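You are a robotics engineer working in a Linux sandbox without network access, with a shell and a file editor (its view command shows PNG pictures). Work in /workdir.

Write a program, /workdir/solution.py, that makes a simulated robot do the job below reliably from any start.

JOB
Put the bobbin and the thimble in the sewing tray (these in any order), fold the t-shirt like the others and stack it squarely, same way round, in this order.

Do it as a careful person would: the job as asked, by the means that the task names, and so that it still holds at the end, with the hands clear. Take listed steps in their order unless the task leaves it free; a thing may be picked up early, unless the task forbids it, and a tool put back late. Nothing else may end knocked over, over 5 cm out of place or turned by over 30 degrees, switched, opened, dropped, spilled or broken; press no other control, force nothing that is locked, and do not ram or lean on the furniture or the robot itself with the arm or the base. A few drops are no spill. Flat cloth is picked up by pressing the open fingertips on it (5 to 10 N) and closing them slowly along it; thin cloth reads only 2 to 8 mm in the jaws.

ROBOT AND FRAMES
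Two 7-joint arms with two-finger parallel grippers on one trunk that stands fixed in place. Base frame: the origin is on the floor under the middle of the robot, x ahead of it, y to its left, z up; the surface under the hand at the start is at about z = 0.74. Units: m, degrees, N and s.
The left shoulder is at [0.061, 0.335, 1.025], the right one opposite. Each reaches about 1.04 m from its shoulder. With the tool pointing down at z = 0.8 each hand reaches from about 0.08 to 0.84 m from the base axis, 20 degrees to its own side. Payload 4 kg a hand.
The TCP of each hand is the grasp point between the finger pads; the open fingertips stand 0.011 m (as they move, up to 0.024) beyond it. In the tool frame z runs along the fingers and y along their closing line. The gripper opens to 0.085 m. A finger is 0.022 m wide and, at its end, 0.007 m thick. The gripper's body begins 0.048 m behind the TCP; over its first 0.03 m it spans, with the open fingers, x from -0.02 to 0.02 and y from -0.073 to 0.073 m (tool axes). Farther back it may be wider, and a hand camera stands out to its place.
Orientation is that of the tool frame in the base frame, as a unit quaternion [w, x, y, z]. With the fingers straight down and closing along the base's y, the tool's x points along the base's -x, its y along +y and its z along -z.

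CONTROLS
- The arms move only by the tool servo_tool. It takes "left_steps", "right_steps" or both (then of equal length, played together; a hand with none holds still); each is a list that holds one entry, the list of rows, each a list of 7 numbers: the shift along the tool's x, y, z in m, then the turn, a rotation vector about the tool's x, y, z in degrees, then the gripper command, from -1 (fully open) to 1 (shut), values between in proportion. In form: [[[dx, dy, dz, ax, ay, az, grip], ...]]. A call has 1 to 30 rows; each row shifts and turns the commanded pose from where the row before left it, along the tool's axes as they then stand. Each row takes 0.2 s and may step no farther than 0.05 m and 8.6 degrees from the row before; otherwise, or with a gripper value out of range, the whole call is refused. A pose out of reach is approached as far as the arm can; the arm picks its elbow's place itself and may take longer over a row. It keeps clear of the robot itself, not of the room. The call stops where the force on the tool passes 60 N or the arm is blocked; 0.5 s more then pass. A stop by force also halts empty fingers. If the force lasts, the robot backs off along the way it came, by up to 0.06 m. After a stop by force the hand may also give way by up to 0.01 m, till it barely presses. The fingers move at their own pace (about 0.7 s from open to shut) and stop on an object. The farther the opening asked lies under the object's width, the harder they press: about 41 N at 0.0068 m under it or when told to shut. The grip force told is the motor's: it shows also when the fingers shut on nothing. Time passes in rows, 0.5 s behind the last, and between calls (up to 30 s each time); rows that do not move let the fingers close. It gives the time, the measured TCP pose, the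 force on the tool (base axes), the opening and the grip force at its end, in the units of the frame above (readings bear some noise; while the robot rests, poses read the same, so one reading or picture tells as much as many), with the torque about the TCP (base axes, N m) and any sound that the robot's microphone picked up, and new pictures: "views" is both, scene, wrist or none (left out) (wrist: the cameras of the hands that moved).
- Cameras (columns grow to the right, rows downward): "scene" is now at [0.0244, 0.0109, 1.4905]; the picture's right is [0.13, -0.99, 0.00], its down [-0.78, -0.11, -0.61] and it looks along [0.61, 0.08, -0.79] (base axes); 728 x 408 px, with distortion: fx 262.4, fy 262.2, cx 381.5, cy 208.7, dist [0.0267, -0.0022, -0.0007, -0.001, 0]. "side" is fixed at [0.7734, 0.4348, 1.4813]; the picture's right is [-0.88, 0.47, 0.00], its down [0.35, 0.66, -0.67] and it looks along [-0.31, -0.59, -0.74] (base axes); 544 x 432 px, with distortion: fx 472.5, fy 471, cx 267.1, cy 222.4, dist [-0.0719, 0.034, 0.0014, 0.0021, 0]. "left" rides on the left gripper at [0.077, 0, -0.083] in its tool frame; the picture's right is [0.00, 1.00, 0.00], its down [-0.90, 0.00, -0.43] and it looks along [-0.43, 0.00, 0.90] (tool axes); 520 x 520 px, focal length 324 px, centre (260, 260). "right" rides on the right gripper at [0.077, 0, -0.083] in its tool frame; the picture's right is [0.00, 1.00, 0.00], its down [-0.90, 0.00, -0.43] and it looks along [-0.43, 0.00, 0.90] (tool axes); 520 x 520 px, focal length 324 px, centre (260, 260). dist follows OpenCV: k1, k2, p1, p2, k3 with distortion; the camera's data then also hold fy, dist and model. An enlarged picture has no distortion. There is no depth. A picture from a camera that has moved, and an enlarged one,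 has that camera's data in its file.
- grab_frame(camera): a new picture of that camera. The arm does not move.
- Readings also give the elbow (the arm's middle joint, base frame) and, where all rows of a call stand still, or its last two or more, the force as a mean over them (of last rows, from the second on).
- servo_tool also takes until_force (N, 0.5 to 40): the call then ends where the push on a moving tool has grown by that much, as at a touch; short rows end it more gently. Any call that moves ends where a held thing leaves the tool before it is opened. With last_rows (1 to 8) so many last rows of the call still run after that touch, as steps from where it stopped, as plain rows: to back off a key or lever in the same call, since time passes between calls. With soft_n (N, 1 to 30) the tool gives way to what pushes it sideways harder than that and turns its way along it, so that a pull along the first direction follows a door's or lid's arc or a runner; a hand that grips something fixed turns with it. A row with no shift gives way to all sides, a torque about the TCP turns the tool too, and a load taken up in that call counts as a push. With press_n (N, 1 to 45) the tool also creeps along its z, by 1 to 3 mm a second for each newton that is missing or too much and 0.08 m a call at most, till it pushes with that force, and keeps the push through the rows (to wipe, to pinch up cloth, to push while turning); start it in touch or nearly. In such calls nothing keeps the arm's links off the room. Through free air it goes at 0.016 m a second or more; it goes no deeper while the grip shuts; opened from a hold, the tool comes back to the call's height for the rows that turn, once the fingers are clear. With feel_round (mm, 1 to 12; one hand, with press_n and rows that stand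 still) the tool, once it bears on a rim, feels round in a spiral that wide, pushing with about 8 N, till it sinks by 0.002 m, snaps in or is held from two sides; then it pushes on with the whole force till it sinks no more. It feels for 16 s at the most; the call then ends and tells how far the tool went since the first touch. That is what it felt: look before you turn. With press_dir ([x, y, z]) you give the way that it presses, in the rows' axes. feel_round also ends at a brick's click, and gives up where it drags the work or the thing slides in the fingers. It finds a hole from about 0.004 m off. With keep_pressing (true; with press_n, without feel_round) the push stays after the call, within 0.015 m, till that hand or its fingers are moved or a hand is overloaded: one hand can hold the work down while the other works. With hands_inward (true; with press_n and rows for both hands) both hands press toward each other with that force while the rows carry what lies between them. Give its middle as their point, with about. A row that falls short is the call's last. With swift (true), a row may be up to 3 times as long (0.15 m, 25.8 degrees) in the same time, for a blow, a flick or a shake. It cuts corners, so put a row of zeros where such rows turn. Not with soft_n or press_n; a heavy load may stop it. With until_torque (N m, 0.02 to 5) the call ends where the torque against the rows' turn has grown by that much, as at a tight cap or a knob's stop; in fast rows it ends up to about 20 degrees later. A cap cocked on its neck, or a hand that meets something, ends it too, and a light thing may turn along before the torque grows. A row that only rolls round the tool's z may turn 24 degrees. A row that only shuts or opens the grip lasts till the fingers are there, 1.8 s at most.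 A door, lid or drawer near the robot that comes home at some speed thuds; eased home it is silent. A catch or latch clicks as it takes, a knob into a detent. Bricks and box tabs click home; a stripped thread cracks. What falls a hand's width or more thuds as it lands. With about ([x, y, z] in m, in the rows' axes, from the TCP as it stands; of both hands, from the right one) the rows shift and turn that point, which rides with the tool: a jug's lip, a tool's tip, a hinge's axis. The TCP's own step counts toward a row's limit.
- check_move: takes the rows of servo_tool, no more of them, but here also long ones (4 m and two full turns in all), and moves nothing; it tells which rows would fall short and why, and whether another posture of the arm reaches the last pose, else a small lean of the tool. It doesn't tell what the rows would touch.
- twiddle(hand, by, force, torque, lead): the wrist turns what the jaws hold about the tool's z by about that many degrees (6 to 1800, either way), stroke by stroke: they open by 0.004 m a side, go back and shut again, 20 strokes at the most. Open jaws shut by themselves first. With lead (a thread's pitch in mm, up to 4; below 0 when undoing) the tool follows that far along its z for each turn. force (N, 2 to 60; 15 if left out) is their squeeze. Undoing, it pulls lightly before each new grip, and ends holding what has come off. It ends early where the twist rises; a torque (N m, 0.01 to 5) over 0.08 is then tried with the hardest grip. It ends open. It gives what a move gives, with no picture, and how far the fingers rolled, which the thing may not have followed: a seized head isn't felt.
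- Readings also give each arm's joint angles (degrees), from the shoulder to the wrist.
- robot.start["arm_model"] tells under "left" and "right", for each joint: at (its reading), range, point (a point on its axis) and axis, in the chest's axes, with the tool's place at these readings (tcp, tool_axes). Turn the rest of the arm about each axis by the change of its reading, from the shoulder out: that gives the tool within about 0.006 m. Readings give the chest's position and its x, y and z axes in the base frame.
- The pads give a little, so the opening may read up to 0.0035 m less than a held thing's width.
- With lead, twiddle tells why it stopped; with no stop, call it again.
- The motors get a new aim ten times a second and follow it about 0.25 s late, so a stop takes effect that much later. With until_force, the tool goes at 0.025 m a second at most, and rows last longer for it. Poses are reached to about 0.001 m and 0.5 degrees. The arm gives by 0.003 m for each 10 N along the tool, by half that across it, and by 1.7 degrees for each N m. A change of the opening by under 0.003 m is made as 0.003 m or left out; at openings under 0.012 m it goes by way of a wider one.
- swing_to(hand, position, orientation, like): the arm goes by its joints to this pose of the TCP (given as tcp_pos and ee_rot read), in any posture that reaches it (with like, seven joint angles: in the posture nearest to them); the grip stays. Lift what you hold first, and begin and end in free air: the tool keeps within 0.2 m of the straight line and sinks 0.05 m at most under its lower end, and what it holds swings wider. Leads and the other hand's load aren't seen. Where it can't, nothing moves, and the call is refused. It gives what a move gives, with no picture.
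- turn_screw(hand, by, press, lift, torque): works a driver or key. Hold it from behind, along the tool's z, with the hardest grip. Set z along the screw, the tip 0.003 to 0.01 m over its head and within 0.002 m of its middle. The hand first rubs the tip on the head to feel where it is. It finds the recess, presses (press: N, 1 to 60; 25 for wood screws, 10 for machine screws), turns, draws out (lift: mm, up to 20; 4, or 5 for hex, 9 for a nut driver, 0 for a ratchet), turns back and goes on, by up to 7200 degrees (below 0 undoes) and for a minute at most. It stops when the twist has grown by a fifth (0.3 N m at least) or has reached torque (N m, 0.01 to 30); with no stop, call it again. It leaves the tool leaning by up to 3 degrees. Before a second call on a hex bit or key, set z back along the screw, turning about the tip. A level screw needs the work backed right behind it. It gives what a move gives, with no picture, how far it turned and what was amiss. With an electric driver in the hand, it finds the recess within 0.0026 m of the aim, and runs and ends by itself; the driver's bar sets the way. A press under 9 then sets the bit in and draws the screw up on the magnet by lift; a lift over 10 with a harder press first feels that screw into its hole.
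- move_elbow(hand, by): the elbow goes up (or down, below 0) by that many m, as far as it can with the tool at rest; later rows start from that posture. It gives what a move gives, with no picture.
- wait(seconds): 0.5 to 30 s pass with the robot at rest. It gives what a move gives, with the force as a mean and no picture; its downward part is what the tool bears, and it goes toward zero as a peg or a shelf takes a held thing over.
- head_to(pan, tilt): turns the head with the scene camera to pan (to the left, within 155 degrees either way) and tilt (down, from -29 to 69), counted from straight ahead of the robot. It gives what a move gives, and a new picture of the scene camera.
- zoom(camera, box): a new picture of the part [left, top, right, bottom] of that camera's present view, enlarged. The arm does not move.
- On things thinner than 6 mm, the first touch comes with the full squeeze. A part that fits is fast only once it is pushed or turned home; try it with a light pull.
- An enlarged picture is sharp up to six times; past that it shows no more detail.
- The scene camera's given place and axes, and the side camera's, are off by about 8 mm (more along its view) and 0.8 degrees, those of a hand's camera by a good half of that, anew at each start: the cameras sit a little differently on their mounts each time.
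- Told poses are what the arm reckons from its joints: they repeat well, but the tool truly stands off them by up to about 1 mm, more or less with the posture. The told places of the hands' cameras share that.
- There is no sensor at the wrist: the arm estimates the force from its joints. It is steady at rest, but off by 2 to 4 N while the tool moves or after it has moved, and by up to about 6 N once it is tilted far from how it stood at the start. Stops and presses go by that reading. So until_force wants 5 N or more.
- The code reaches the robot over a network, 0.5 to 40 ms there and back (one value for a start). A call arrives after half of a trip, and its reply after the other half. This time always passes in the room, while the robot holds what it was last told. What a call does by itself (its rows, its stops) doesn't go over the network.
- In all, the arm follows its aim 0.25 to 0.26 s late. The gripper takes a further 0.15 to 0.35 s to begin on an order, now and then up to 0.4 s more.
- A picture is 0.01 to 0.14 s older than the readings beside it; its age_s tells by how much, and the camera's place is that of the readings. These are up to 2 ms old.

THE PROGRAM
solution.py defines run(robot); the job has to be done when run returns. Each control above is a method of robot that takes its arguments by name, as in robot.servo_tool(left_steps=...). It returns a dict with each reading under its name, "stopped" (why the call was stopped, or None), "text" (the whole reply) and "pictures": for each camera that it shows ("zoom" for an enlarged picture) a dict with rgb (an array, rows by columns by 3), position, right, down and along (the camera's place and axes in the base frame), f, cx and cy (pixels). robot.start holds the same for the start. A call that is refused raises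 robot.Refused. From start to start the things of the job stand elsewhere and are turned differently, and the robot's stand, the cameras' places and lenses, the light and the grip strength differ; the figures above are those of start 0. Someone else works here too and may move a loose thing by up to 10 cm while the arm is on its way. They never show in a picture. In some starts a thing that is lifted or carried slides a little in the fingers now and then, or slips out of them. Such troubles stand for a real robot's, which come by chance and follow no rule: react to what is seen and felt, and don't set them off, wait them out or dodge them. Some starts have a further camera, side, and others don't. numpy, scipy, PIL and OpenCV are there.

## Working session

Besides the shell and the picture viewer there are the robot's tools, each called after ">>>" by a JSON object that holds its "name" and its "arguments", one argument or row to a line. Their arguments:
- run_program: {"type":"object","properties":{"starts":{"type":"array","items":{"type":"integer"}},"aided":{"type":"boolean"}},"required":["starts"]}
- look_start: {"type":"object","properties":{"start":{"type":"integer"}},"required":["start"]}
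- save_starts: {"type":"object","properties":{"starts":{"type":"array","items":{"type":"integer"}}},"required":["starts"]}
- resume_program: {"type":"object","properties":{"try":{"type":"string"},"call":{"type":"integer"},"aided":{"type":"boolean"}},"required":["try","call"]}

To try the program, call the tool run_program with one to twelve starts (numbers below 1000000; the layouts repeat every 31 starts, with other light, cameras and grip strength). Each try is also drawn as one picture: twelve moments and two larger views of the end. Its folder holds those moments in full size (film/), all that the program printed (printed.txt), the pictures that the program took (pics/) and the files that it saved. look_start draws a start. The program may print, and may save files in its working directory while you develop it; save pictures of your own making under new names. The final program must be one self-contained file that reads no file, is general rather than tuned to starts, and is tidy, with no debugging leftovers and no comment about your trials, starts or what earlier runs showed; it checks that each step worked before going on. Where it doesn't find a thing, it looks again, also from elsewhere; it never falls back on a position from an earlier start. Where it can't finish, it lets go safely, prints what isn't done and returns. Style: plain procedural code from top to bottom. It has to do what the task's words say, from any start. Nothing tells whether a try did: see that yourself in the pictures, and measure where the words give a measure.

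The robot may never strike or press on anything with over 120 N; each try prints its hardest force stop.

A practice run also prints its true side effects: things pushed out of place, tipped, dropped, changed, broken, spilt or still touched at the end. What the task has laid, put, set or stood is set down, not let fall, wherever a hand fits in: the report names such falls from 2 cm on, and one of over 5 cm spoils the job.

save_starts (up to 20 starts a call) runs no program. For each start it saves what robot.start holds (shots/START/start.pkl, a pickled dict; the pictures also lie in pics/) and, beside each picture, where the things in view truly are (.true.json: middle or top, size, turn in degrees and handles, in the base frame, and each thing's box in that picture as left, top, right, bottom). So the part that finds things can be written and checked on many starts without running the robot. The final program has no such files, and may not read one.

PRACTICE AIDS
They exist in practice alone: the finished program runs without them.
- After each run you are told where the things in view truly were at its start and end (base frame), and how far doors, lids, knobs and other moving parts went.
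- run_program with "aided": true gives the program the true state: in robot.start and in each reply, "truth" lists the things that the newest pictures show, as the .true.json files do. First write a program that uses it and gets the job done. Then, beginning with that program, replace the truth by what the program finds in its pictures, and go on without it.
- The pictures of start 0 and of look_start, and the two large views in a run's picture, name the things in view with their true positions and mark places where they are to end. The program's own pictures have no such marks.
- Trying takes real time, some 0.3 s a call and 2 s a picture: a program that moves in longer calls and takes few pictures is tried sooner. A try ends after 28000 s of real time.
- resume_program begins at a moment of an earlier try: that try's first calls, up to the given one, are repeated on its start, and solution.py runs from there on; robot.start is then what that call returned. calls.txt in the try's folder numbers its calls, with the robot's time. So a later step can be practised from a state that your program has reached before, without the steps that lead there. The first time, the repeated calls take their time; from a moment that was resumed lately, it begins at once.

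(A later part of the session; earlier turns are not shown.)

```bash
cd /workdir && cat src/b_sight.py src/c_scene.py
```

```text
# ---------------------------------------------------------------- cameras

WOOD = np.array([0.35, 0.24])        # the table's yellow and red tint, to which each camera is balanced


def view_of(reply, camera):
    """A picture with its camera's data, two tints of each pixel and a mask of what the robot leaves in sight."""
    shot = reply["pictures"][camera]
    logs = np.log(cv2.GaussianBlur(shot["rgb"].astype(np.float32), (0, 0), 0.8) + 8)
    tints = np.stack([logs[..., 1] - logs[..., 2], logs[..., 0] - logs[..., 1]], -1)
    view = {"camera": camera, "rgb": shot["rgb"], "position": np.array(shot["position"], float),
            "axes": np.array([shot["right"], shot["down"], shot["along"]], float).T,
            "lens": np.array([[shot["f"], 0, shot["cx"]], [0, shot.get("fy", shot["f"]), shot["cy"]], [0, 0, 1]], float),
            "dist": np.array(shot.get("dist", np.zeros(5)), float), "bright": logs[..., 1].copy()}
    clear = np.ones(logs.shape[:2], np.uint8)
    if camera in HANDS:
        clear[305:, :150] = clear[305:, 360:] = clear[475:] = 0
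    for hand in set(HANDS) - {camera}:
        joints = np.array(reply[hand + "_joint angles"], float)
        middles = np.vstack([balls(hand, joints), chain(hand, joints)[0][:2]])
        depths = (middles - view["position"]) @ view["axes"][:, 2]
        for pixel, depth, radius in zip(project(view, middles), depths, np.r_[np.maximum(RADII, 0.04), 0.06, 0.06]):
            if depth > 0.08:
                cv2.circle(clear, tuple(int(p) for p in pixel), int(shot["f"] * (radius + 0.012) / depth), 0, -1)
    woody = tints[(clear > 0) & (abs(tints - WOOD) < [0.24, 0.2]).all(-1) & (tints.sum(-1) > 0.33)]
    casts = state["casts"].setdefault(camera, [])
    if len(woody) > 5000:
        casts.append(np.median(woody, 0) - WOOD)
    yellow, red = np.moveaxis(tints - (np.median(casts, 0) if casts else 0), -1, 0).astype(np.float32)
    kinds = {"cloth": yellow > 0.68, "blue": yellow < -0.35, "pink": (red > 0.5) & (yellow < 0.15),
             "grey": (yellow + red < 0.36) & (yellow > -0.2) & (red < 0.22),
             "bare": (abs(yellow - WOOD[0]) < 0.22) & (abs(red - WOOD[1]) < 0.17) & (yellow + red > 0.33)}
    kinds["metal"] = kinds.pop("grey") & (view["bright"] > np.median(view["bright"][kinds["bare"] | kinds["cloth"]]) - 0.6)
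    low = (kinds["bare"] | kinds["cloth"] | kinds["blue"] | kinds["pink"]).astype(np.uint8)
    kinds["low"] = cv2.erode(cv2.morphologyEx(low, cv2.MORPH_CLOSE, np.ones((4, 4))), np.ones((7, 7)))
    for name, layer in {"yellow": yellow, "red": red, "bright": view["bright"], **kinds}.items():
        view[name] = np.where(clear > 0, layer, np.nan).astype(np.float32)
    return view


def placement(view, mount=None):
    """The camera's place and axes, put right by what is known of its mount."""
    mount = state["mount"].get(view["camera"], np.zeros(6)) if mount is None else mount
    return view["position"] + view["axes"] @ mount[:3], view["axes"] @ turn(mount[3:])


def project(view, points):
    position, axes = placement(view)
    local = (np.asarray(points, float) - position) @ axes
    x, y = np.moveaxis(np.clip(local[..., :2] / np.maximum(local[..., 2:], 1e-3), -2.5, 2.5), -1, 0)
    k1, k2, p1, p2, k3 = view["dist"]
    r = x * x + y * y
    bent = np.stack([x * k + 2 * p1 * x * y + p2 * (r + 2 * x * x), y * k + p1 * (r + 2 * y * y) + 2 * p2 * x * y], -1)
    return bent * np.diag(view["lens"])[:2] + view["lens"][:2, 2]


def sight_lines(view, pixels):
    """Unit directions through the pixels, in the camera's own axes."""
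    flat = cv2.undistortPoints(np.asarray(pixels, float).reshape(-1, 1, 2), view["lens"], view["dist"])[:, 0]
    lines = np.c_[flat, np.ones(len(flat))]
    return lines / norm(lines)[:, None]


def on_level(view, pixels, height):
    """Where the sight lines through the pixels meet the level that far above the table."""
    position, axes = placement(view)
    lines = sight_lines(view, pixels) @ axes.T
    return (position + lines * ((TABLE_Z + height - position[2]) / np.minimum(lines[:, 2], -1e-3))[:, None])[:, :2]


def sample(view, layer, points):
    """One layer of the view at the pixels that show these points (rows, columns, 3); NaN where none does."""
    pixels = project(view, points).astype(np.float32)
    return cv2.remap(view[layer], pixels[..., 0], pixels[..., 1], cv2.INTER_LINEAR, borderValue=np.nan)


def agreed(views, kind, points, unseen=0.0):
    """How far all the views that show each point agree that it is of this kind, from 0 to 1."""
    return np.nan_to_num(np.fmin.reduce([sample(view, kind, points) for view in views]), nan=unseen)


def grid_round(centre, half, cell):
    steps = np.arange(-half, half + cell / 2, cell)
    return np.asarray(centre)[:2] + np.stack(np.meshgrid(steps, steps, indexing="ij"), -1)


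def viewpoint(target, distance, yaw, slant):
    """The spot from which a hand's camera has the target in the part of its picture that the fingers leave free.
    The line of sight slants as a lean does."""
    lean = slant - 11 * heading(yaw)
    sight = np.array([-0.077, 0, 0.083 + TIP]) - distance * np.array([-0.19, 0, 0.98])
    return np.array([*(at_height(target, 0.0) + tool_axes(yaw, lean) @ sight), yaw, *lean])


def look(robot, target, distance, yaw=None, slant=(0.0, 0.0), hand=None):
    """A list with a hand's picture of the target, as nearly as asked as is safe, or an empty one. The picture's
    columns run along the yaw."""
    hand = hand or state["eye"]
    other = HANDS[1 - HANDS.index(hand)]
    middle = middle_yaw(hand, target)
    yaws = [middle, middle + 60] if yaw is None else [middle + wrap(yaw - middle, 180), middle + wrap(yaw - middle + 90, 180) * 0.5]
    options = []
    for yaw, size, way in [(yaws[0], 0, 0)] + list(itertools.product(yaws, (8, 16, 26, 38), range(0, 360, 45))):
        where = viewpoint(target, distance, yaw, np.asarray(slant) + size * heading(middle + 180 + way))
        joints = {hand: elbow_up(hand, where), other: state["rest"][other][1]}
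        margin = safety({hand: where[None, None]}, joints)[0].min()
        options.append((size + 14 * (yaw != yaws[0]) + 10 * max(1.5 - margin, 0) + UNSAFE * (margin < 0), where, joints[hand]))
        if options[-1][0] == size < 20:
            break
    cost, where, joints = min(options, key=lambda option: option[0])
    if cost >= UNSAFE:
        return []
    travel(robot, {hand: (where, joints)})
    return [view_of(hold_still(robot, {hand: 0.085}, views="wrist"), hand)]


def calibrate(views):
    """Finds how the cameras truly sit on their mounts, so that the sight lines to the same marks meet."""
    sift, marks = cv2.SIFT_create(1500, contrastThreshold=0.012), []
    for view in views:
        grey = cv2.cvtColor(view["rgb"], cv2.COLOR_RGB2GRAY)
        points, looks = sift.detectAndCompute(cv2.GaussianBlur(grey, (0, 0), 0.7), np.isfinite(view["bright"]).astype(np.uint8))
        marks.append((sight_lines(view, np.array([p.pt for p in points]) - 0.25), looks))
    pairs = []
    for i in range(len(views)):
        for j in range(i):
            found = cv2.BFMatcher().knnMatch(marks[i][1], marks[j][1], k=2)
            a, b = np.array([(m.queryIdx, m.trainIdx) for m, n in found if m.distance < 0.8 * n.distance] + [(0, 0)]).T
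            pairs.append([views[i], marks[i][0][a], views[j], marks[j][0][b]])
    cameras = sorted({view["camera"] for view in views})
    doubt = np.array([0.005] * 3 + [0.008] * 3)

    def meeting(mounts, one, a, two, b):
        mounts = dict(zip(cameras, mounts.reshape(-1, 6) * doubt))
        (p, first), (q, second) = placement(one, mounts[one["camera"]]), placement(two, mounts[two["camera"]])
        a, b = a @ first.T, b @ second.T
        across = np.cross(a, b)
        size = np.maximum(norm(across), 1e-6)
        return across @ (q - p) / size, p[2] + a[:, 2] * (np.cross(q - p, b) * across).sum(1) / size ** 2 - TABLE_Z

    mounts = np.zeros(6 * len(cameras))
    for limit in (0.02, 0.005, 0.002):
        kept = []
        for one, a, two, b in pairs:
            gap, height = meeting(mounts, one, a, two, b)
            good = (abs(gap) < limit) & (height > -0.005 - limit) & (height < 0.12)
            kept.append((one, a[good], two, b[good]))
        mounts = least_squares(lambda m: np.concatenate([meeting(m, *pair)[0] * 4 / limit for pair in kept] + [m]),
                               mounts, loss="soft_l1").x
    state["mount"].update(zip(cameras, mounts.reshape(-1, 6) * doubt))


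# ---------------------------------------------------------------- the table and what is on it

TRAY_HEIGHT = 0.028
PILE_HEIGHT = 0.04


def find_table(views):
    """Finds the table's direction, the walls that stand at its edges and its front edge."""
    grid = grid_round(state["middle"], 0.85, 0.004)
    points = at_height(grid, 0.0)
    edges, outward, warmths = [], [], []
    for view in views:
        warmth = np.clip(sample(view, "yellow", points) + sample(view, "red", points), 0.1, 0.62)
        slope = np.nan_to_num(-np.stack(np.gradient(cv2.GaussianBlur(warmth, (0, 0), 1.5)), -1))
        edge = (norm(slope) > 0.04) & (norm(grid - view["position"][:2]) < 2.2 * (view["position"][2] - TABLE_Z))
        edge &= norm(slope) > 0.85 * ndimage.maximum_filter(norm(slope), 3)
        edges.append(grid[edge])
        outward.append(bearing(slope[edge]))
        warmths.append(warmth)
    edges, outward = np.vstack(edges), np.concatenate(outward)
    warm = cv2.erode(np.nan_to_num(np.fmin.reduce(warmths)), np.ones((7, 7))) > 0.48
    wood = max(blobs(warm & (norm(grid - state["middle"]) < 0.5), grid), key=len)[::5]

    def wall_toward(angle):
        """The longest straight border between wood and grey with no wood beyond it: its length and its offset."""
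        offsets = edges[abs(wrap(outward - angle)) < 15] @ heading(angle)
        offsets = offsets[offsets > np.percentile(wood @ heading(angle), 98) - 0.01]
        if len(offsets) < 20:
            return 0, 0.0
        counts = np.exp(-((offsets[::5, None] - offsets) / 0.007) ** 2).sum(1)
        return counts.max(), np.median(offsets[abs(offsets - offsets[::5][counts.argmax()]) < 0.01])

    fits = []
    for angle in state["table"][0] + np.arange(-4, 4, 0.2) if state["walls"] else bearing(state["middle"]) + np.arange(-50, 50, 0.5):
        back, side = (*wall_toward(angle), angle), max((*wall_toward(angle + more), angle + more) for more in (-90, 90))
        fits.append((np.sqrt(back[0]) + np.sqrt(side[0]), back, side))
    angle = max(fits)[1][2]
    walls = [(-heading(toward), -offset) for length, offset, toward in max(fits)[1:] if length > 25]
    for normal, offset in state["walls"]:
        if not any(normal @ found[0] > 0.9 for found in walls):
            walls.append((normal, offset + 0.025))
    state["walls"] = sorted(walls, key=lambda wall: wall[0] @ heading(angle))
    if not walls or state["walls"][0][0] @ heading(angle) > -0.9:
        raise GiveUp("the table's far edge is not to be seen")

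    depths = -state["walls"][0][1] - np.arange(0.4, 0.9, 0.002)
    across = state["middle"] @ heading(angle + 90) + np.arange(-0.5, 0.5, 0.005)
    strip = depths[:, None, None] * heading(angle) + across[:, None] * heading(angle + 90)
    steps = []
    for view in views:
        colour = np.stack([sample(view, layer, at_height(strip, 0.0)) for layer in ("bright", "yellow", "red")], -1)
        step = np.minimum(norm((np.roll(colour, 3, 0) - np.roll(colour, -3, 0)) * [1, 2, 2]), 0.25)
        steps.append(step * np.roll(sample(view, "bare", at_height(strip, 0.0)), 4, 0))
    steps = np.where(on_table(strip, None) > 0, steps, np.nan)
    score = np.nansum(steps, (0, 2)) / (np.isfinite(steps).sum((0, 2)) + 40)
    state["table"] = angle, depths[5:-5][score[5:-5].argmax()]


def blobs(mask, grid):
    """The pieces of a mask over a grid, each as its points."""
    labels, count = ndimage.label(mask)
    return [grid[box][labels[box] == i + 1] for i, box in enumerate(ndimage.find_objects(labels))]


def find_work(views):
    """The middle of the cloth on the table, roughly."""
    grid = grid_round((0.6, 0.0), 0.9, 0.005)
    cloth = cv2.erode(agreed(views, "cloth", at_height(grid, 0.02)), np.ones((7, 7))) > 0.5
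    pieces = [piece for piece in blobs(cloth, grid) if len(piece) > 120]
    return np.vstack(pieces).mean(0) if pieces else None


def on_table(points, front=0.0):
    """How far inside the walls the points lie and, unless front is None, inside the front edge moved out by that."""
    gaps = [points @ normal - offset for normal, offset in state["walls"]]
    if front is not None:
        gaps.append(points @ heading(state["table"][0]) - state["table"][1] + front)
    return np.min(gaps, 0)


# A "box" is a rectangle on the table: its middle, the direction of its length, and its length and width.

def box_gap(points, box):
    """How far the points lie outside the box; below 0 inside it."""
    centre, angle, size = box
    beyond = abs((points - centre) @ np.array([heading(angle), heading(angle + 90)]).T) - np.asarray(size) / 2
    return norm(np.maximum(beyond, 0)) + np.minimum(beyond.max(-1), 0)


def find_tray(views, near, within):
    """The box of the tray's rim, or None."""
    grid = grid_round(near, within, 0.002)
    blue = ndimage.binary_closing(agreed(views, "blue", at_height(grid, TRAY_HEIGHT)) > 0.5, iterations=2)
    pieces = [piece for piece in blobs(ndimage.binary_fill_holes(blue), grid) if 2000 < len(piece) < 5000]
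    if not pieces:
        return None
    centre, size, angle = cv2.minAreaRect(min(pieces, key=lambda piece: norm(piece.mean(0) - near)).astype(np.float32))
    return np.array(centre), angle + 90 * (size[1] > size[0]), np.sort(size)[::-1]


def find_pile(views, near, within):
    """The box of the top shirt of the pile, lengthwise toward its collar, or None."""
    grid = grid_round(near, within, 0.002)
    inside = ndimage.binary_fill_holes(agreed(views, "cloth", at_height(grid, PILE_HEIGHT)) > 0.5)
    prints = [piece for piece in blobs(inside & (agreed(views, "pink", at_height(grid, PILE_HEIGHT)) > 0.5), grid) if len(piece) > 150]
    if not prints:
        return None
    centre = min(prints, key=lambda piece: norm(piece.mean(0) - near)).mean(0)
    out, across = np.arange(0.06, 0.125, 0.001), np.arange(-0.06, 0.061, 0.003)

    def border(angle):
        """How sharply the cloth ends in that direction, and where."""
        points = centre + out[:, None, None] * heading(angle) + across[:, None] * heading(angle + 90)
        share = agreed(views, "cloth", at_height(points, PILE_HEIGHT - 0.008)).mean(1)
        drop = -np.gradient(ndimage.gaussian_filter1d(share, 2.0))
        return drop.max(), out[drop.argmax()]

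    for _ in range(2):
        borders = np.array([border(angle) for angle in range(360)]).reshape(4, 90, 2)
        angle = int(ndimage.gaussian_filter1d(borders[..., 0].sum(0), 2.0, mode="wrap").argmax())
        reaches = borders[:, angle, 1]
        centre = centre + reaches @ heading(angle + np.arange(0, 360, 90)) / 2
    sizes = reaches + np.roll(reaches, 2)
    seams = []
    for side, size in enumerate(sizes):
        way = angle + 90 * side
        points = centre + np.arange(size / 2 - 0.04, size / 2 - 0.012, 0.001)[:, None, None] * heading(way) \
            + np.arange(-0.04, 0.04, 0.001)[:, None] * heading(way + 90)
        shades = [sample(view, "bright", at_height(points, PILE_HEIGHT)) for view in views]
        seams.append(np.mean([np.std(cv2.GaussianBlur(shade, (0, 0), 1.2) - cv2.GaussianBlur(shade, (0, 0), 6))
                              for shade in shades if np.isfinite(shade).all()] or [0.0]))
    side = int(np.argmax(np.array(seams) * sizes ** 2))
    trace("pile", centre, angle + 90 * side, sizes, np.array(seams) * 100)  #D
    return centre, wrap(angle + 90.0 * side), np.array([sizes[side], sizes[side - 1]])


def map_clutter(views):
    """Maps what else stands on the table: a thing can only be where no picture shows the table through it."""
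    cell = 0.01
    grid = grid_round(state["middle"], 0.8, cell)
    solid, heights = on_table(grid) > 0.025, np.zeros(grid.shape[:2])
    for level in np.arange(0.0, 0.32, cell):
        solid &= np.nan_to_num(np.fmax.reduce([sample(view, "low", at_height(grid, level)) for view in views])) < 0.5
        if level == 0:
            labels = ndimage.label(ndimage.binary_dilation(solid))[0]
            solid &= np.bincount(labels[solid], minlength=labels.max() + 1)[labels] > 20
        heights[solid] = level + cell
    state["heights"] = grid, heights
    mark_obstacles()


def mark_obstacles():
    """Turns the clutter, the tray and the pile into distances for the arms to keep."""
    grid, heights = state["heights"]
    cell = grid[1, 0, 0] - grid[0, 0, 0]
    heights = np.maximum.reduce([heights, TRAY_HEIGHT * (box_gap(grid, state["tray"]) < 0), PILE_HEIGHT * (box_gap(grid, state["pile"]) < 0)])
    empty = np.arange(0.0, 0.6, cell) >= heights[..., None]
    distances = ndimage.distance_transform_edt(empty) - ndimage.distance_transform_edt(~empty) - np.where(empty, 0.3, -0.7)
    state["clutter"] = at_height(grid[0, 0], 0.0), cell, distances * cell


def clutter_gap(points):
    """How far the points on the table lie from the clutter."""
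    grid, heights = state["heights"]
    cell = grid[1, 0, 0] - grid[0, 0, 0]
    distances = ndimage.distance_transform_edt(heights == 0) * cell - cell / 2
    return ndimage.map_coordinates(distances, np.moveaxis((points - grid[0, 0]) / cell, -1, 0), order=1, mode="nearest")


def choose_rests():
    """Gives each hand a place to wait, near the robot and away from the work."""
    state["rest"] = {}
    for hand, side in zip(HANDS, (1, -1)):
        options = []
        for outward, height in itertools.product((20, 5, -10, -25, -40), (0.28, 0.34)):
            place = shoulder(hand) + 0.34 * heading(state["table"][0] + side * outward)
            where = spot(place, height, middle_yaw(hand, place))
            joints = elbow_up(hand, where)
            options.append((min(safety({hand: where[None, None]}, {hand: joints})[0].min(), 1.5), where, joints))
        state["rest"][hand] = max(options, key=lambda option: option[0])[1:]


def survey(robot):
    """Looks the table over with all cameras. Finds its edges, the tray, the pile and the clutter; gives the views."""
    views = [view_of(robot.start, camera) for camera in ("scene",) + HANDS]
    for pan in (0, -35, 35, -70, 70, None):
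        state["middle"] = find_work(views)
        if state["middle"] is not None:
            break
        if pan is None:
            raise GiveUp("no shirts are to be seen")
        views.append(view_of(note(robot.head_to(pan=pan, tilt=50)), "scene"))
    find_table(views)
    choose_rests()
    middle, (angle, front) = state["middle"], state["table"]
    state["eye"] = eye = min(HANDS, key=lambda hand: norm(middle - shoulder(hand)))
    other = HANDS[1 - HANDS.index(eye)]
    ahead = heading(angle)
    roomy = max((heading(angle + 90), heading(angle - 90)), key=lambda way: on_table(middle + 0.5 * way))
    edge = middle - ahead * (middle @ ahead - front)
    far, views = [view for view in views if view["camera"] == "scene"], []
    for hand, depth, aside, distance, turned, slant in (
            (other, 0.2, 0.38, 0.42, 0, 0), (other, 0.42, 0.38, 0.42, 0, 15), (other, 0.27, 0.25, 0.38, 75, 0),
            (eye, 0.17, 0.0, 0.42, 0, 0), (eye, 0.42, 0.0, 0.42, 0, 15), (eye, 0.25, 0.17, 0.4, 80, 0), (eye, 0.28, -0.05, 0.34, -60, 5)):
        views += look(robot, edge + depth * ahead + aside * roomy, distance, angle + turned, slant * ahead, hand)
        if aside == 0 and depth < 0.2:
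            far.append(view_of(robot.grab_frame(camera="scene") | {k: state["now"][k] for k in ("left_joint angles", "right_joint angles")}, "scene"))
    calibrate(views)
    find_table(views)
    state["doubt"] = 0.005
    state["tray"], state["pile"] = find_tray(views, middle, 0.7), find_pile(views, middle, 0.4)
    for name, finder in (("tray", find_tray), ("pile", find_pile)):
        rough = state[name] or finder(far, middle, 0.7)
        if rough and not state[name]:
            state[name] = finder(look(robot, rough[0], 0.35) or far, rough[0], 0.2)
        if not state[name]:
            raise GiveUp("the %s is not to be found" % name)
    map_clutter(views + far)
    choose_rests()
    trace_survey(views + far)  #D
    return views
```

```bash
cd /workdir && cat src/d_parts.py src/f_run.py dev/hooks.py dev/var.py
```

```text
# ---------------------------------------------------------------- the bobbin and the thimble

# Each part's kind of pixel, the level at which its patch lies, its radius, and the fingertips' height for the grip.
PARTS = {"bobbin": ("pink", 0.026, 0.015, 0.011), "thimble": ("metal", 0.02, 0.01, 0.005)}


def find_part(views, name, near, within):
    """Where the part stands, or None."""
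    kind, level, radius, _ = PARTS[name]
    cell = 0.001 if within < 0.2 else 0.002
    grid = grid_round(near, within, cell)
    off = norm(grid_round((0, 0), 0.03, cell))
    disc, ring = (off < 0.8 * radius).astype(np.float32), ((off > radius + 0.008) & (off < radius + 0.015)).astype(np.float32)
    table = (on_table(grid) > 0).astype(np.float32)
    scores, patches = [], []
    for view in views:
        patch = sample(view, kind, at_height(grid, level))
        seen = cv2.filter2D(np.isfinite(patch).astype(np.float32), -1, disc / disc.sum()) > 0.8
        patches.append(np.nan_to_num(patch))
        score = cv2.filter2D(patches[-1], -1, disc / disc.sum()) - 2 * cv2.filter2D(patches[-1] * table, -1, ring / ring.sum())
        scores.append(np.where(seen, score, np.nan))
    score = np.nansum(scores, 0) / (np.isfinite(scores).sum(0) + 0.3)
    score[(on_table(grid) < 0.003) | (clutter_gap(grid) < 0.02) | (box_gap(grid, state["pile"]) < 0)] = 0
    trace("part", name, score.max(), grid[np.unravel_index(score.argmax(), score.shape)])  #D
    if score.max() < 0.2:
        return None
    place = grid[np.unravel_index(score.argmax(), score.shape)]
    for _ in range(3):
        weights = np.sum(patches, 0) * (norm(grid - place) < radius + 0.009)
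        place = np.average(grid.reshape(-1, 2), 0, weights.ravel())
    return place


def search_part(robot, name, near):
    """Looks for the part round the given place, from farther and farther off."""
    depth, length = heading(state["table"][0]), heading(state["table"][0] + 90)
    for aside, distance in ((0 * depth, 0.33), (-0.12 * depth, 0.42), (0.2 * length, 0.42), (-0.2 * length, 0.42), (0.2 * depth, 0.42)):
        hand = min(HANDS, key=lambda h: norm(near + aside - shoulder(h)))
        views = look(robot, near + aside, distance, hand=hand)
        place = find_part(views, name, near + aside, 0.35) if views else None
        if place is not None:
            return place
    return None


def finger_room(views, place, radius):
    """For each yaw in steps of 15 degrees, the share of the ground under the open fingers that is not bare table."""
    yaws = np.arange(0, 180, 15)
    out = np.arange(radius + 0.012, 0.055, 0.003)
    feet = np.array([(a, b) for a in np.r_[out, -out] for b in np.arange(-0.014, 0.015, 0.004)])
    points = place + feet[:, :1] * heading(yaws + 90)[:, None] + feet[:, 1:] * heading(yaws)[:, None]
    busy = sum(agreed(views, kind, at_height(points, 0.015)) for kind in ("cloth", "blue", "pink", "metal"))
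    return dict(zip(yaws, busy.mean(1)))


def plan_part(name, place, slot, views):
    """A way that takes the part at its place and sets it down at the slot in the tray."""
    radius, low = PARTS[name][2:]
    room, routes = finger_room(views, place, radius), []
    across = state["tray"][1]
    for hand in sorted(HANDS, key=lambda h: max(norm(place - shoulder(h)), norm(slot - shoulder(h)))):
        options = []
        for yaw in sorted(room, key=lambda y: 30 * room[y] + abs(wrap(y - middle_yaw(hand, place), 180)) / 90)[:2]:
            end = yaw + wrap(across - yaw, 180)
            upright = (8, 8, 3)
            options.append((30 * room[yaw], [
                key(place, 0.14, yaw, FIRM), key(place, 0.06, yaw, upright), key(place, low, yaw, upright),
                key(place, low + 0.042, yaw, upright), key(slot, low + 0.042, end, upright),
                key(slot, low + 0.002, end, upright), key(slot, 0.13, end, FIRM)]))
        routes.append(plan({hand: options}))
        if routes[-1][0] < 6:
            break
    return min(routes, key=lambda route: route[0])


def pick_and_place(robot, name, place, slot, views):
    """One try at putting the part into the tray. Gives where to look for the part next."""
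    radius = PARTS[name][2]
    spots = set_out(robot, plan_part(name, place, slot, views))
    (hand, way), = spots.items()
    state["grip"][hand] = grip_for(0.085)
    for _ in range(3):
        glide(robot, {hand: way[1:2]}, views="wrist")
        seen = find_part([view_of(state["now"], hand)], name, place, 0.04) if hand in state["now"]["pictures"] else None
        trace("hover", name, hand, place, seen)  #D
        if seen is None or norm(seen - place) > 0.02:
            glide(robot, {hand: way[:1]})
            return place
        shift, place = seen - place, seen
        way[:4, :2] += shift
        if norm(shift) < 0.005:
            break
    hold_still(robot, {hand: 2 * radius + 0.026})
    if not glide(robot, {hand: way[1:3]}, 0.02):
        hold_still(robot, {hand: 0})
    held = 1.4 * radius < opening(hand) < 2 * radius + 0.012
    trace("grip", name, opening(hand), held)  #D
    if held and not glide(robot, {hand: way[3:5]}, 0.03) and opening(hand) > radius:
        glide(robot, {hand: way[5:6]}, 0.005, until_force=6)
        trace("set", here(hand), state["now"]["stopped"])  #D
    place = here(hand)[:2]
    hold_still(robot, {hand: 2 * radius + 0.016})
    glide(robot, {hand: [raised(here(hand), 0.11)]})
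    return place


def put_parts_in_tray(robot, views):
    """Puts both parts into the tray and sees that they are there. Gives the names of those that are not."""
    places = {name: find_part(views, name, state["middle"], 0.6) for name in PARTS}
    left_out = []
    for name in PARTS:
        place = places[name]
        if place is None:
            place = search_part(robot, name, (state["middle"] + state["tray"][0]) / 2)
        for _ in range(7):
            if place is None or box_gap(place, state["tray"]) < -0.008:
                break
            centre, angle, size = state["tray"]
            slots = [centre + side * size[0] * 0.21 * heading(angle) for side in (1, -1)]
            inside = [p for other, p in places.items() if other != name and p is not None and box_gap(p, state["tray"]) < 0]
            slot = max(slots, key=lambda s: norm(s - inside[0]) if inside else -norm(s - place))
            near = pick_and_place(robot, name, place, slot, views)
            hand = min(HANDS, key=lambda h: norm(near - shoulder(h)))
            seen = look(robot, near, 0.3, hand=hand) if box_gap(near, state["tray"]) < 0 else look(robot, near, 0.36, hand=hand)
            place = find_part(seen, name, near, 0.19) if seen else None
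            if place is None:
                place = search_part(robot, name, near)
        places[name] = place
        if place is None or box_gap(place, state["tray"]) > -0.008:
            left_out.append(name)
    return left_out


# ---------------------------------------------------------------- the job

def run(robot):
    begin(robot)
    trace_begin(robot)  #D
    try:
        views = survey(robot)
        state["heap"] = shirt_outline(views, state["middle"], 0.003).mean(0)
        left_out = put_parts_in_tray(robot, views)
        trace("left out", left_out)  #D
        if T("stop", 0): return  #D
        lie, outline = spread_shirt(robot)
        lie, outline = fold_sides(robot, lie, outline)
        stack(robot, lie, outline)
        trace_end(robot)  #D
        travel(robot, {})
    except GiveUp as reason:
        print("Not done:", reason)
        trace("GIVEUP", reason)  #D
    except Exception: trace(traceback.format_exc()); print("EXC")  #D
import time,os,sys,traceback,pickle
DRY=os.environ.get('DRY')
LOG=sys.stdout if DRY else open('log.txt','w')
np.set_printoptions(precision=3,suppress=True,linewidth=220)
VAR={258.6:0,305.5:1,298.8:2,258.7:3,296.9:4,303.3:5,278.3:6,256.9:7,318.1:8,301.4:9,298.1:10,248.9:11}
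TUNE={}
def T(n,d): return TUNE.get(n,d)
def fmt(a):
    if isinstance(a,(float,np.floating)): return '%.4g'%a
    if isinstance(a,(list,tuple)): return '('+' '.join(fmt(x) for x in a)+')'
    return str(a).replace('\n','') if isinstance(a,np.ndarray) else str(a)
def trace(*a): print('%.0f'%state['now']['time'],*[fmt(x) for x in a],file=LOG,flush=True)
def thing(n,r=None):
    for t in (r or state['now']).get('truth',[]):
        if t['name']==n: return t
def trace_begin(robot):
    state['robot']=robot;state['t0']=time.time();state['n']=0;f=robot.start['pictures']['scene']['f']
    TUNE.update(variant(VAR.get(f,int(round(f*10))),f in VAR));trace('TUNE',TUNE)
def topview(v,c,r=0.26,res=0.001,h=0.006,marks=(),angle=0):
    g=grid_round((0,0),r,res)[::-1,::-1];g=c+g[...,:1]*heading(angle)+g[...,1:]*heading(angle+90)
    im=np.zeros(g.shape[:2]+(3,),np.uint8)
    for w in v[::-1]:
        p=project(w,at_height(g,h)).astype(np.float32);ok=np.isfinite(sample(w,'bright',at_height(g,h)))
        im[ok]=cv2.remap(w['rgb'][...,::-1].copy(),p[...,0],p[...,1],cv2.INTER_LINEAR)[ok]
    for pts,col in marks:
        pts=np.atleast_2d(pts)
        for q in pts:
            x,y=(q-c)@heading(angle),(q-c)@heading(angle+90);cv2.circle(im,(int(round((r-y)/res)),int(round((r-x)/res))),0 if len(pts)>30 else 3,col,-1)
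    return im
def dev_relief(views,c,r,res,angle=0,top=0.11):
    g=grid_round((0,0),r,res)[::-1,::-1];g=c+g[...,:1]*heading(angle)+g[...,1:]*heading(angle+90);L=np.arange(-0.002,top,0.002);S=[]
    for v in views:
        b=np.log(v['rgb'].astype(np.float32).sum(2)+20);v['fine']=np.where(np.isfinite(v['bright']),cv2.GaussianBlur(b,(0,0),0.8)-cv2.GaussianBlur(b,(0,0),4),np.nan).astype(np.float32)
    B=lambda x:cv2.GaussianBlur(x,(0,0),0.005/res)
    for l in L:
        p=[np.nan_to_num(sample(v,'fine',at_height(g,l))) for v in views]
        S.append(cv2.GaussianBlur(np.mean([B(a*b)/np.sqrt(B(a*a)*B(b*b)+1e-10) for a,b in itertools.combinations(p,2)],0),(0,0),1.5))
    return ndimage.median_filter(L[np.argmax(S,0)],5)
def heat(H,size): return cv2.resize(cv2.applyColorMap((np.clip(H/0.05,0,1)*255).astype(np.uint8),cv2.COLORMAP_TURBO),(size,size),interpolation=cv2.INTER_NEAREST)
def trace_survey(views):
    trace('mount',[np.r_[m[:3]*1000,np.degrees(m[3:])].round(1) for m in state['mount'].values()],'table',state['table'],[-o for n,o in state['walls']],'tray',state['tray'],'pile',state['pile'],'rest',[r[0] for r in state['rest'].values()])
    if DRY: return
    pickle.dump(({k:v for k,v in state.items() if k not in('robot','clutter','now')},[{k:v[k] for k in('camera','position')} for v in views]),open('state.pkl','wb'))
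    g,h=state['heights'];a=topview(views[::-1][2:]+views[-2:],state['middle'],0.8,0.003,0);cv2.imwrite('map.jpg',np.hstack([a,heat(h[::-1,::-1]/6,len(a))]))
def trace_top(tag,views,outline,marks,*more):
    t=thing('baby t-shirt');trace(tag,*more,'top',t and t['top_z'])
    if DRY: return
    c=(outline.max(0)+outline.min(0))/2;r=0.14 if tag=='heap' else 0.24;state['n']+=1
    a=topview(views,c,r,r/240,marks=[(outline[::2],(255,0,0)),(np.array(marks),(0,0,255))])
    cv2.imwrite('%s_%d.jpg'%(tag,state['n']),a);cv2.imwrite('%sH_%d.jpg'%(tag,state['n']),heat(dev_relief(views,c,r,0.0015,top=0.07),len(a)))
def trace_route(tag,route,bites=None):
    trace('route',tag,route[0],route[3],'real %.0f'%(time.time()-state['t0']),bites and [bites[h][route[3][h]][1] for h in bites])
    for h,k in route[1].items(): trace('   ',h,' '.join('(%.0f,%.0f,%.0f)'%tuple(x[3:]) for x in k))
def trace_side(tag,lie):
    if DRY: return
    robot=state['robot'];c=(here('left')[:3]+here('right')[:3])/2-[0,0,0.17]
    for cam in('side','scene'):
        if cam not in robot.start['pictures']: continue
        v=view_of(robot.start,cam);u=project(v,c);h=0.24*v['lens'][0,0]/norm(c-v['position']);H,W=v['rgb'].shape[:2];h=min(h,H/2-1);u=np.clip(u,[h,h],[W-h,H-h])
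        cv2.imwrite('%s_%s.jpg'%(tag,cam),robot.zoom(camera=cam,box=[int(u[0]-h),int(u[1]-h),int(u[0]+h),int(u[1]+h)])['pictures']['zoom']['rgb'][...,::-1])
def trace_end(robot):
    c,a,size=state['pile'];vs=[]
    for d in(a+90,a-90,a): vs+=look(robot,c,0.36,None,14*heading(d))
    ob=look(robot,c,0.3,None,-48*heading(state['table'][0]+70))
    t=thing('baby t-shirt');trace('END',t and {k:t[k] for k in t if k!='box'},'real %.0f'%(time.time()-state['t0']))
    if DRY: return
    box=along_edges(np.array([c+i*size[0]/2*heading(a)+j*size[1]/2*heading(a+90) for i,j in((1,1),(-1,1),(-1,-1),(1,-1))]),0.004)
    im=topview(vs[::-1],c,0.14,0.28/480,0.06,[(box,(255,0,0))],a);cv2.imwrite('end.jpg',im);cv2.imwrite('endH.jpg',heat(dev_relief(vs,c,0.14,0.0012,a)-0.04,len(im)))
    if ob: cv2.imwrite('endO.jpg',ob[0]['rgb'][0:400,60:460,::-1])
def variant(v,known):
    return {'stop':1}
```

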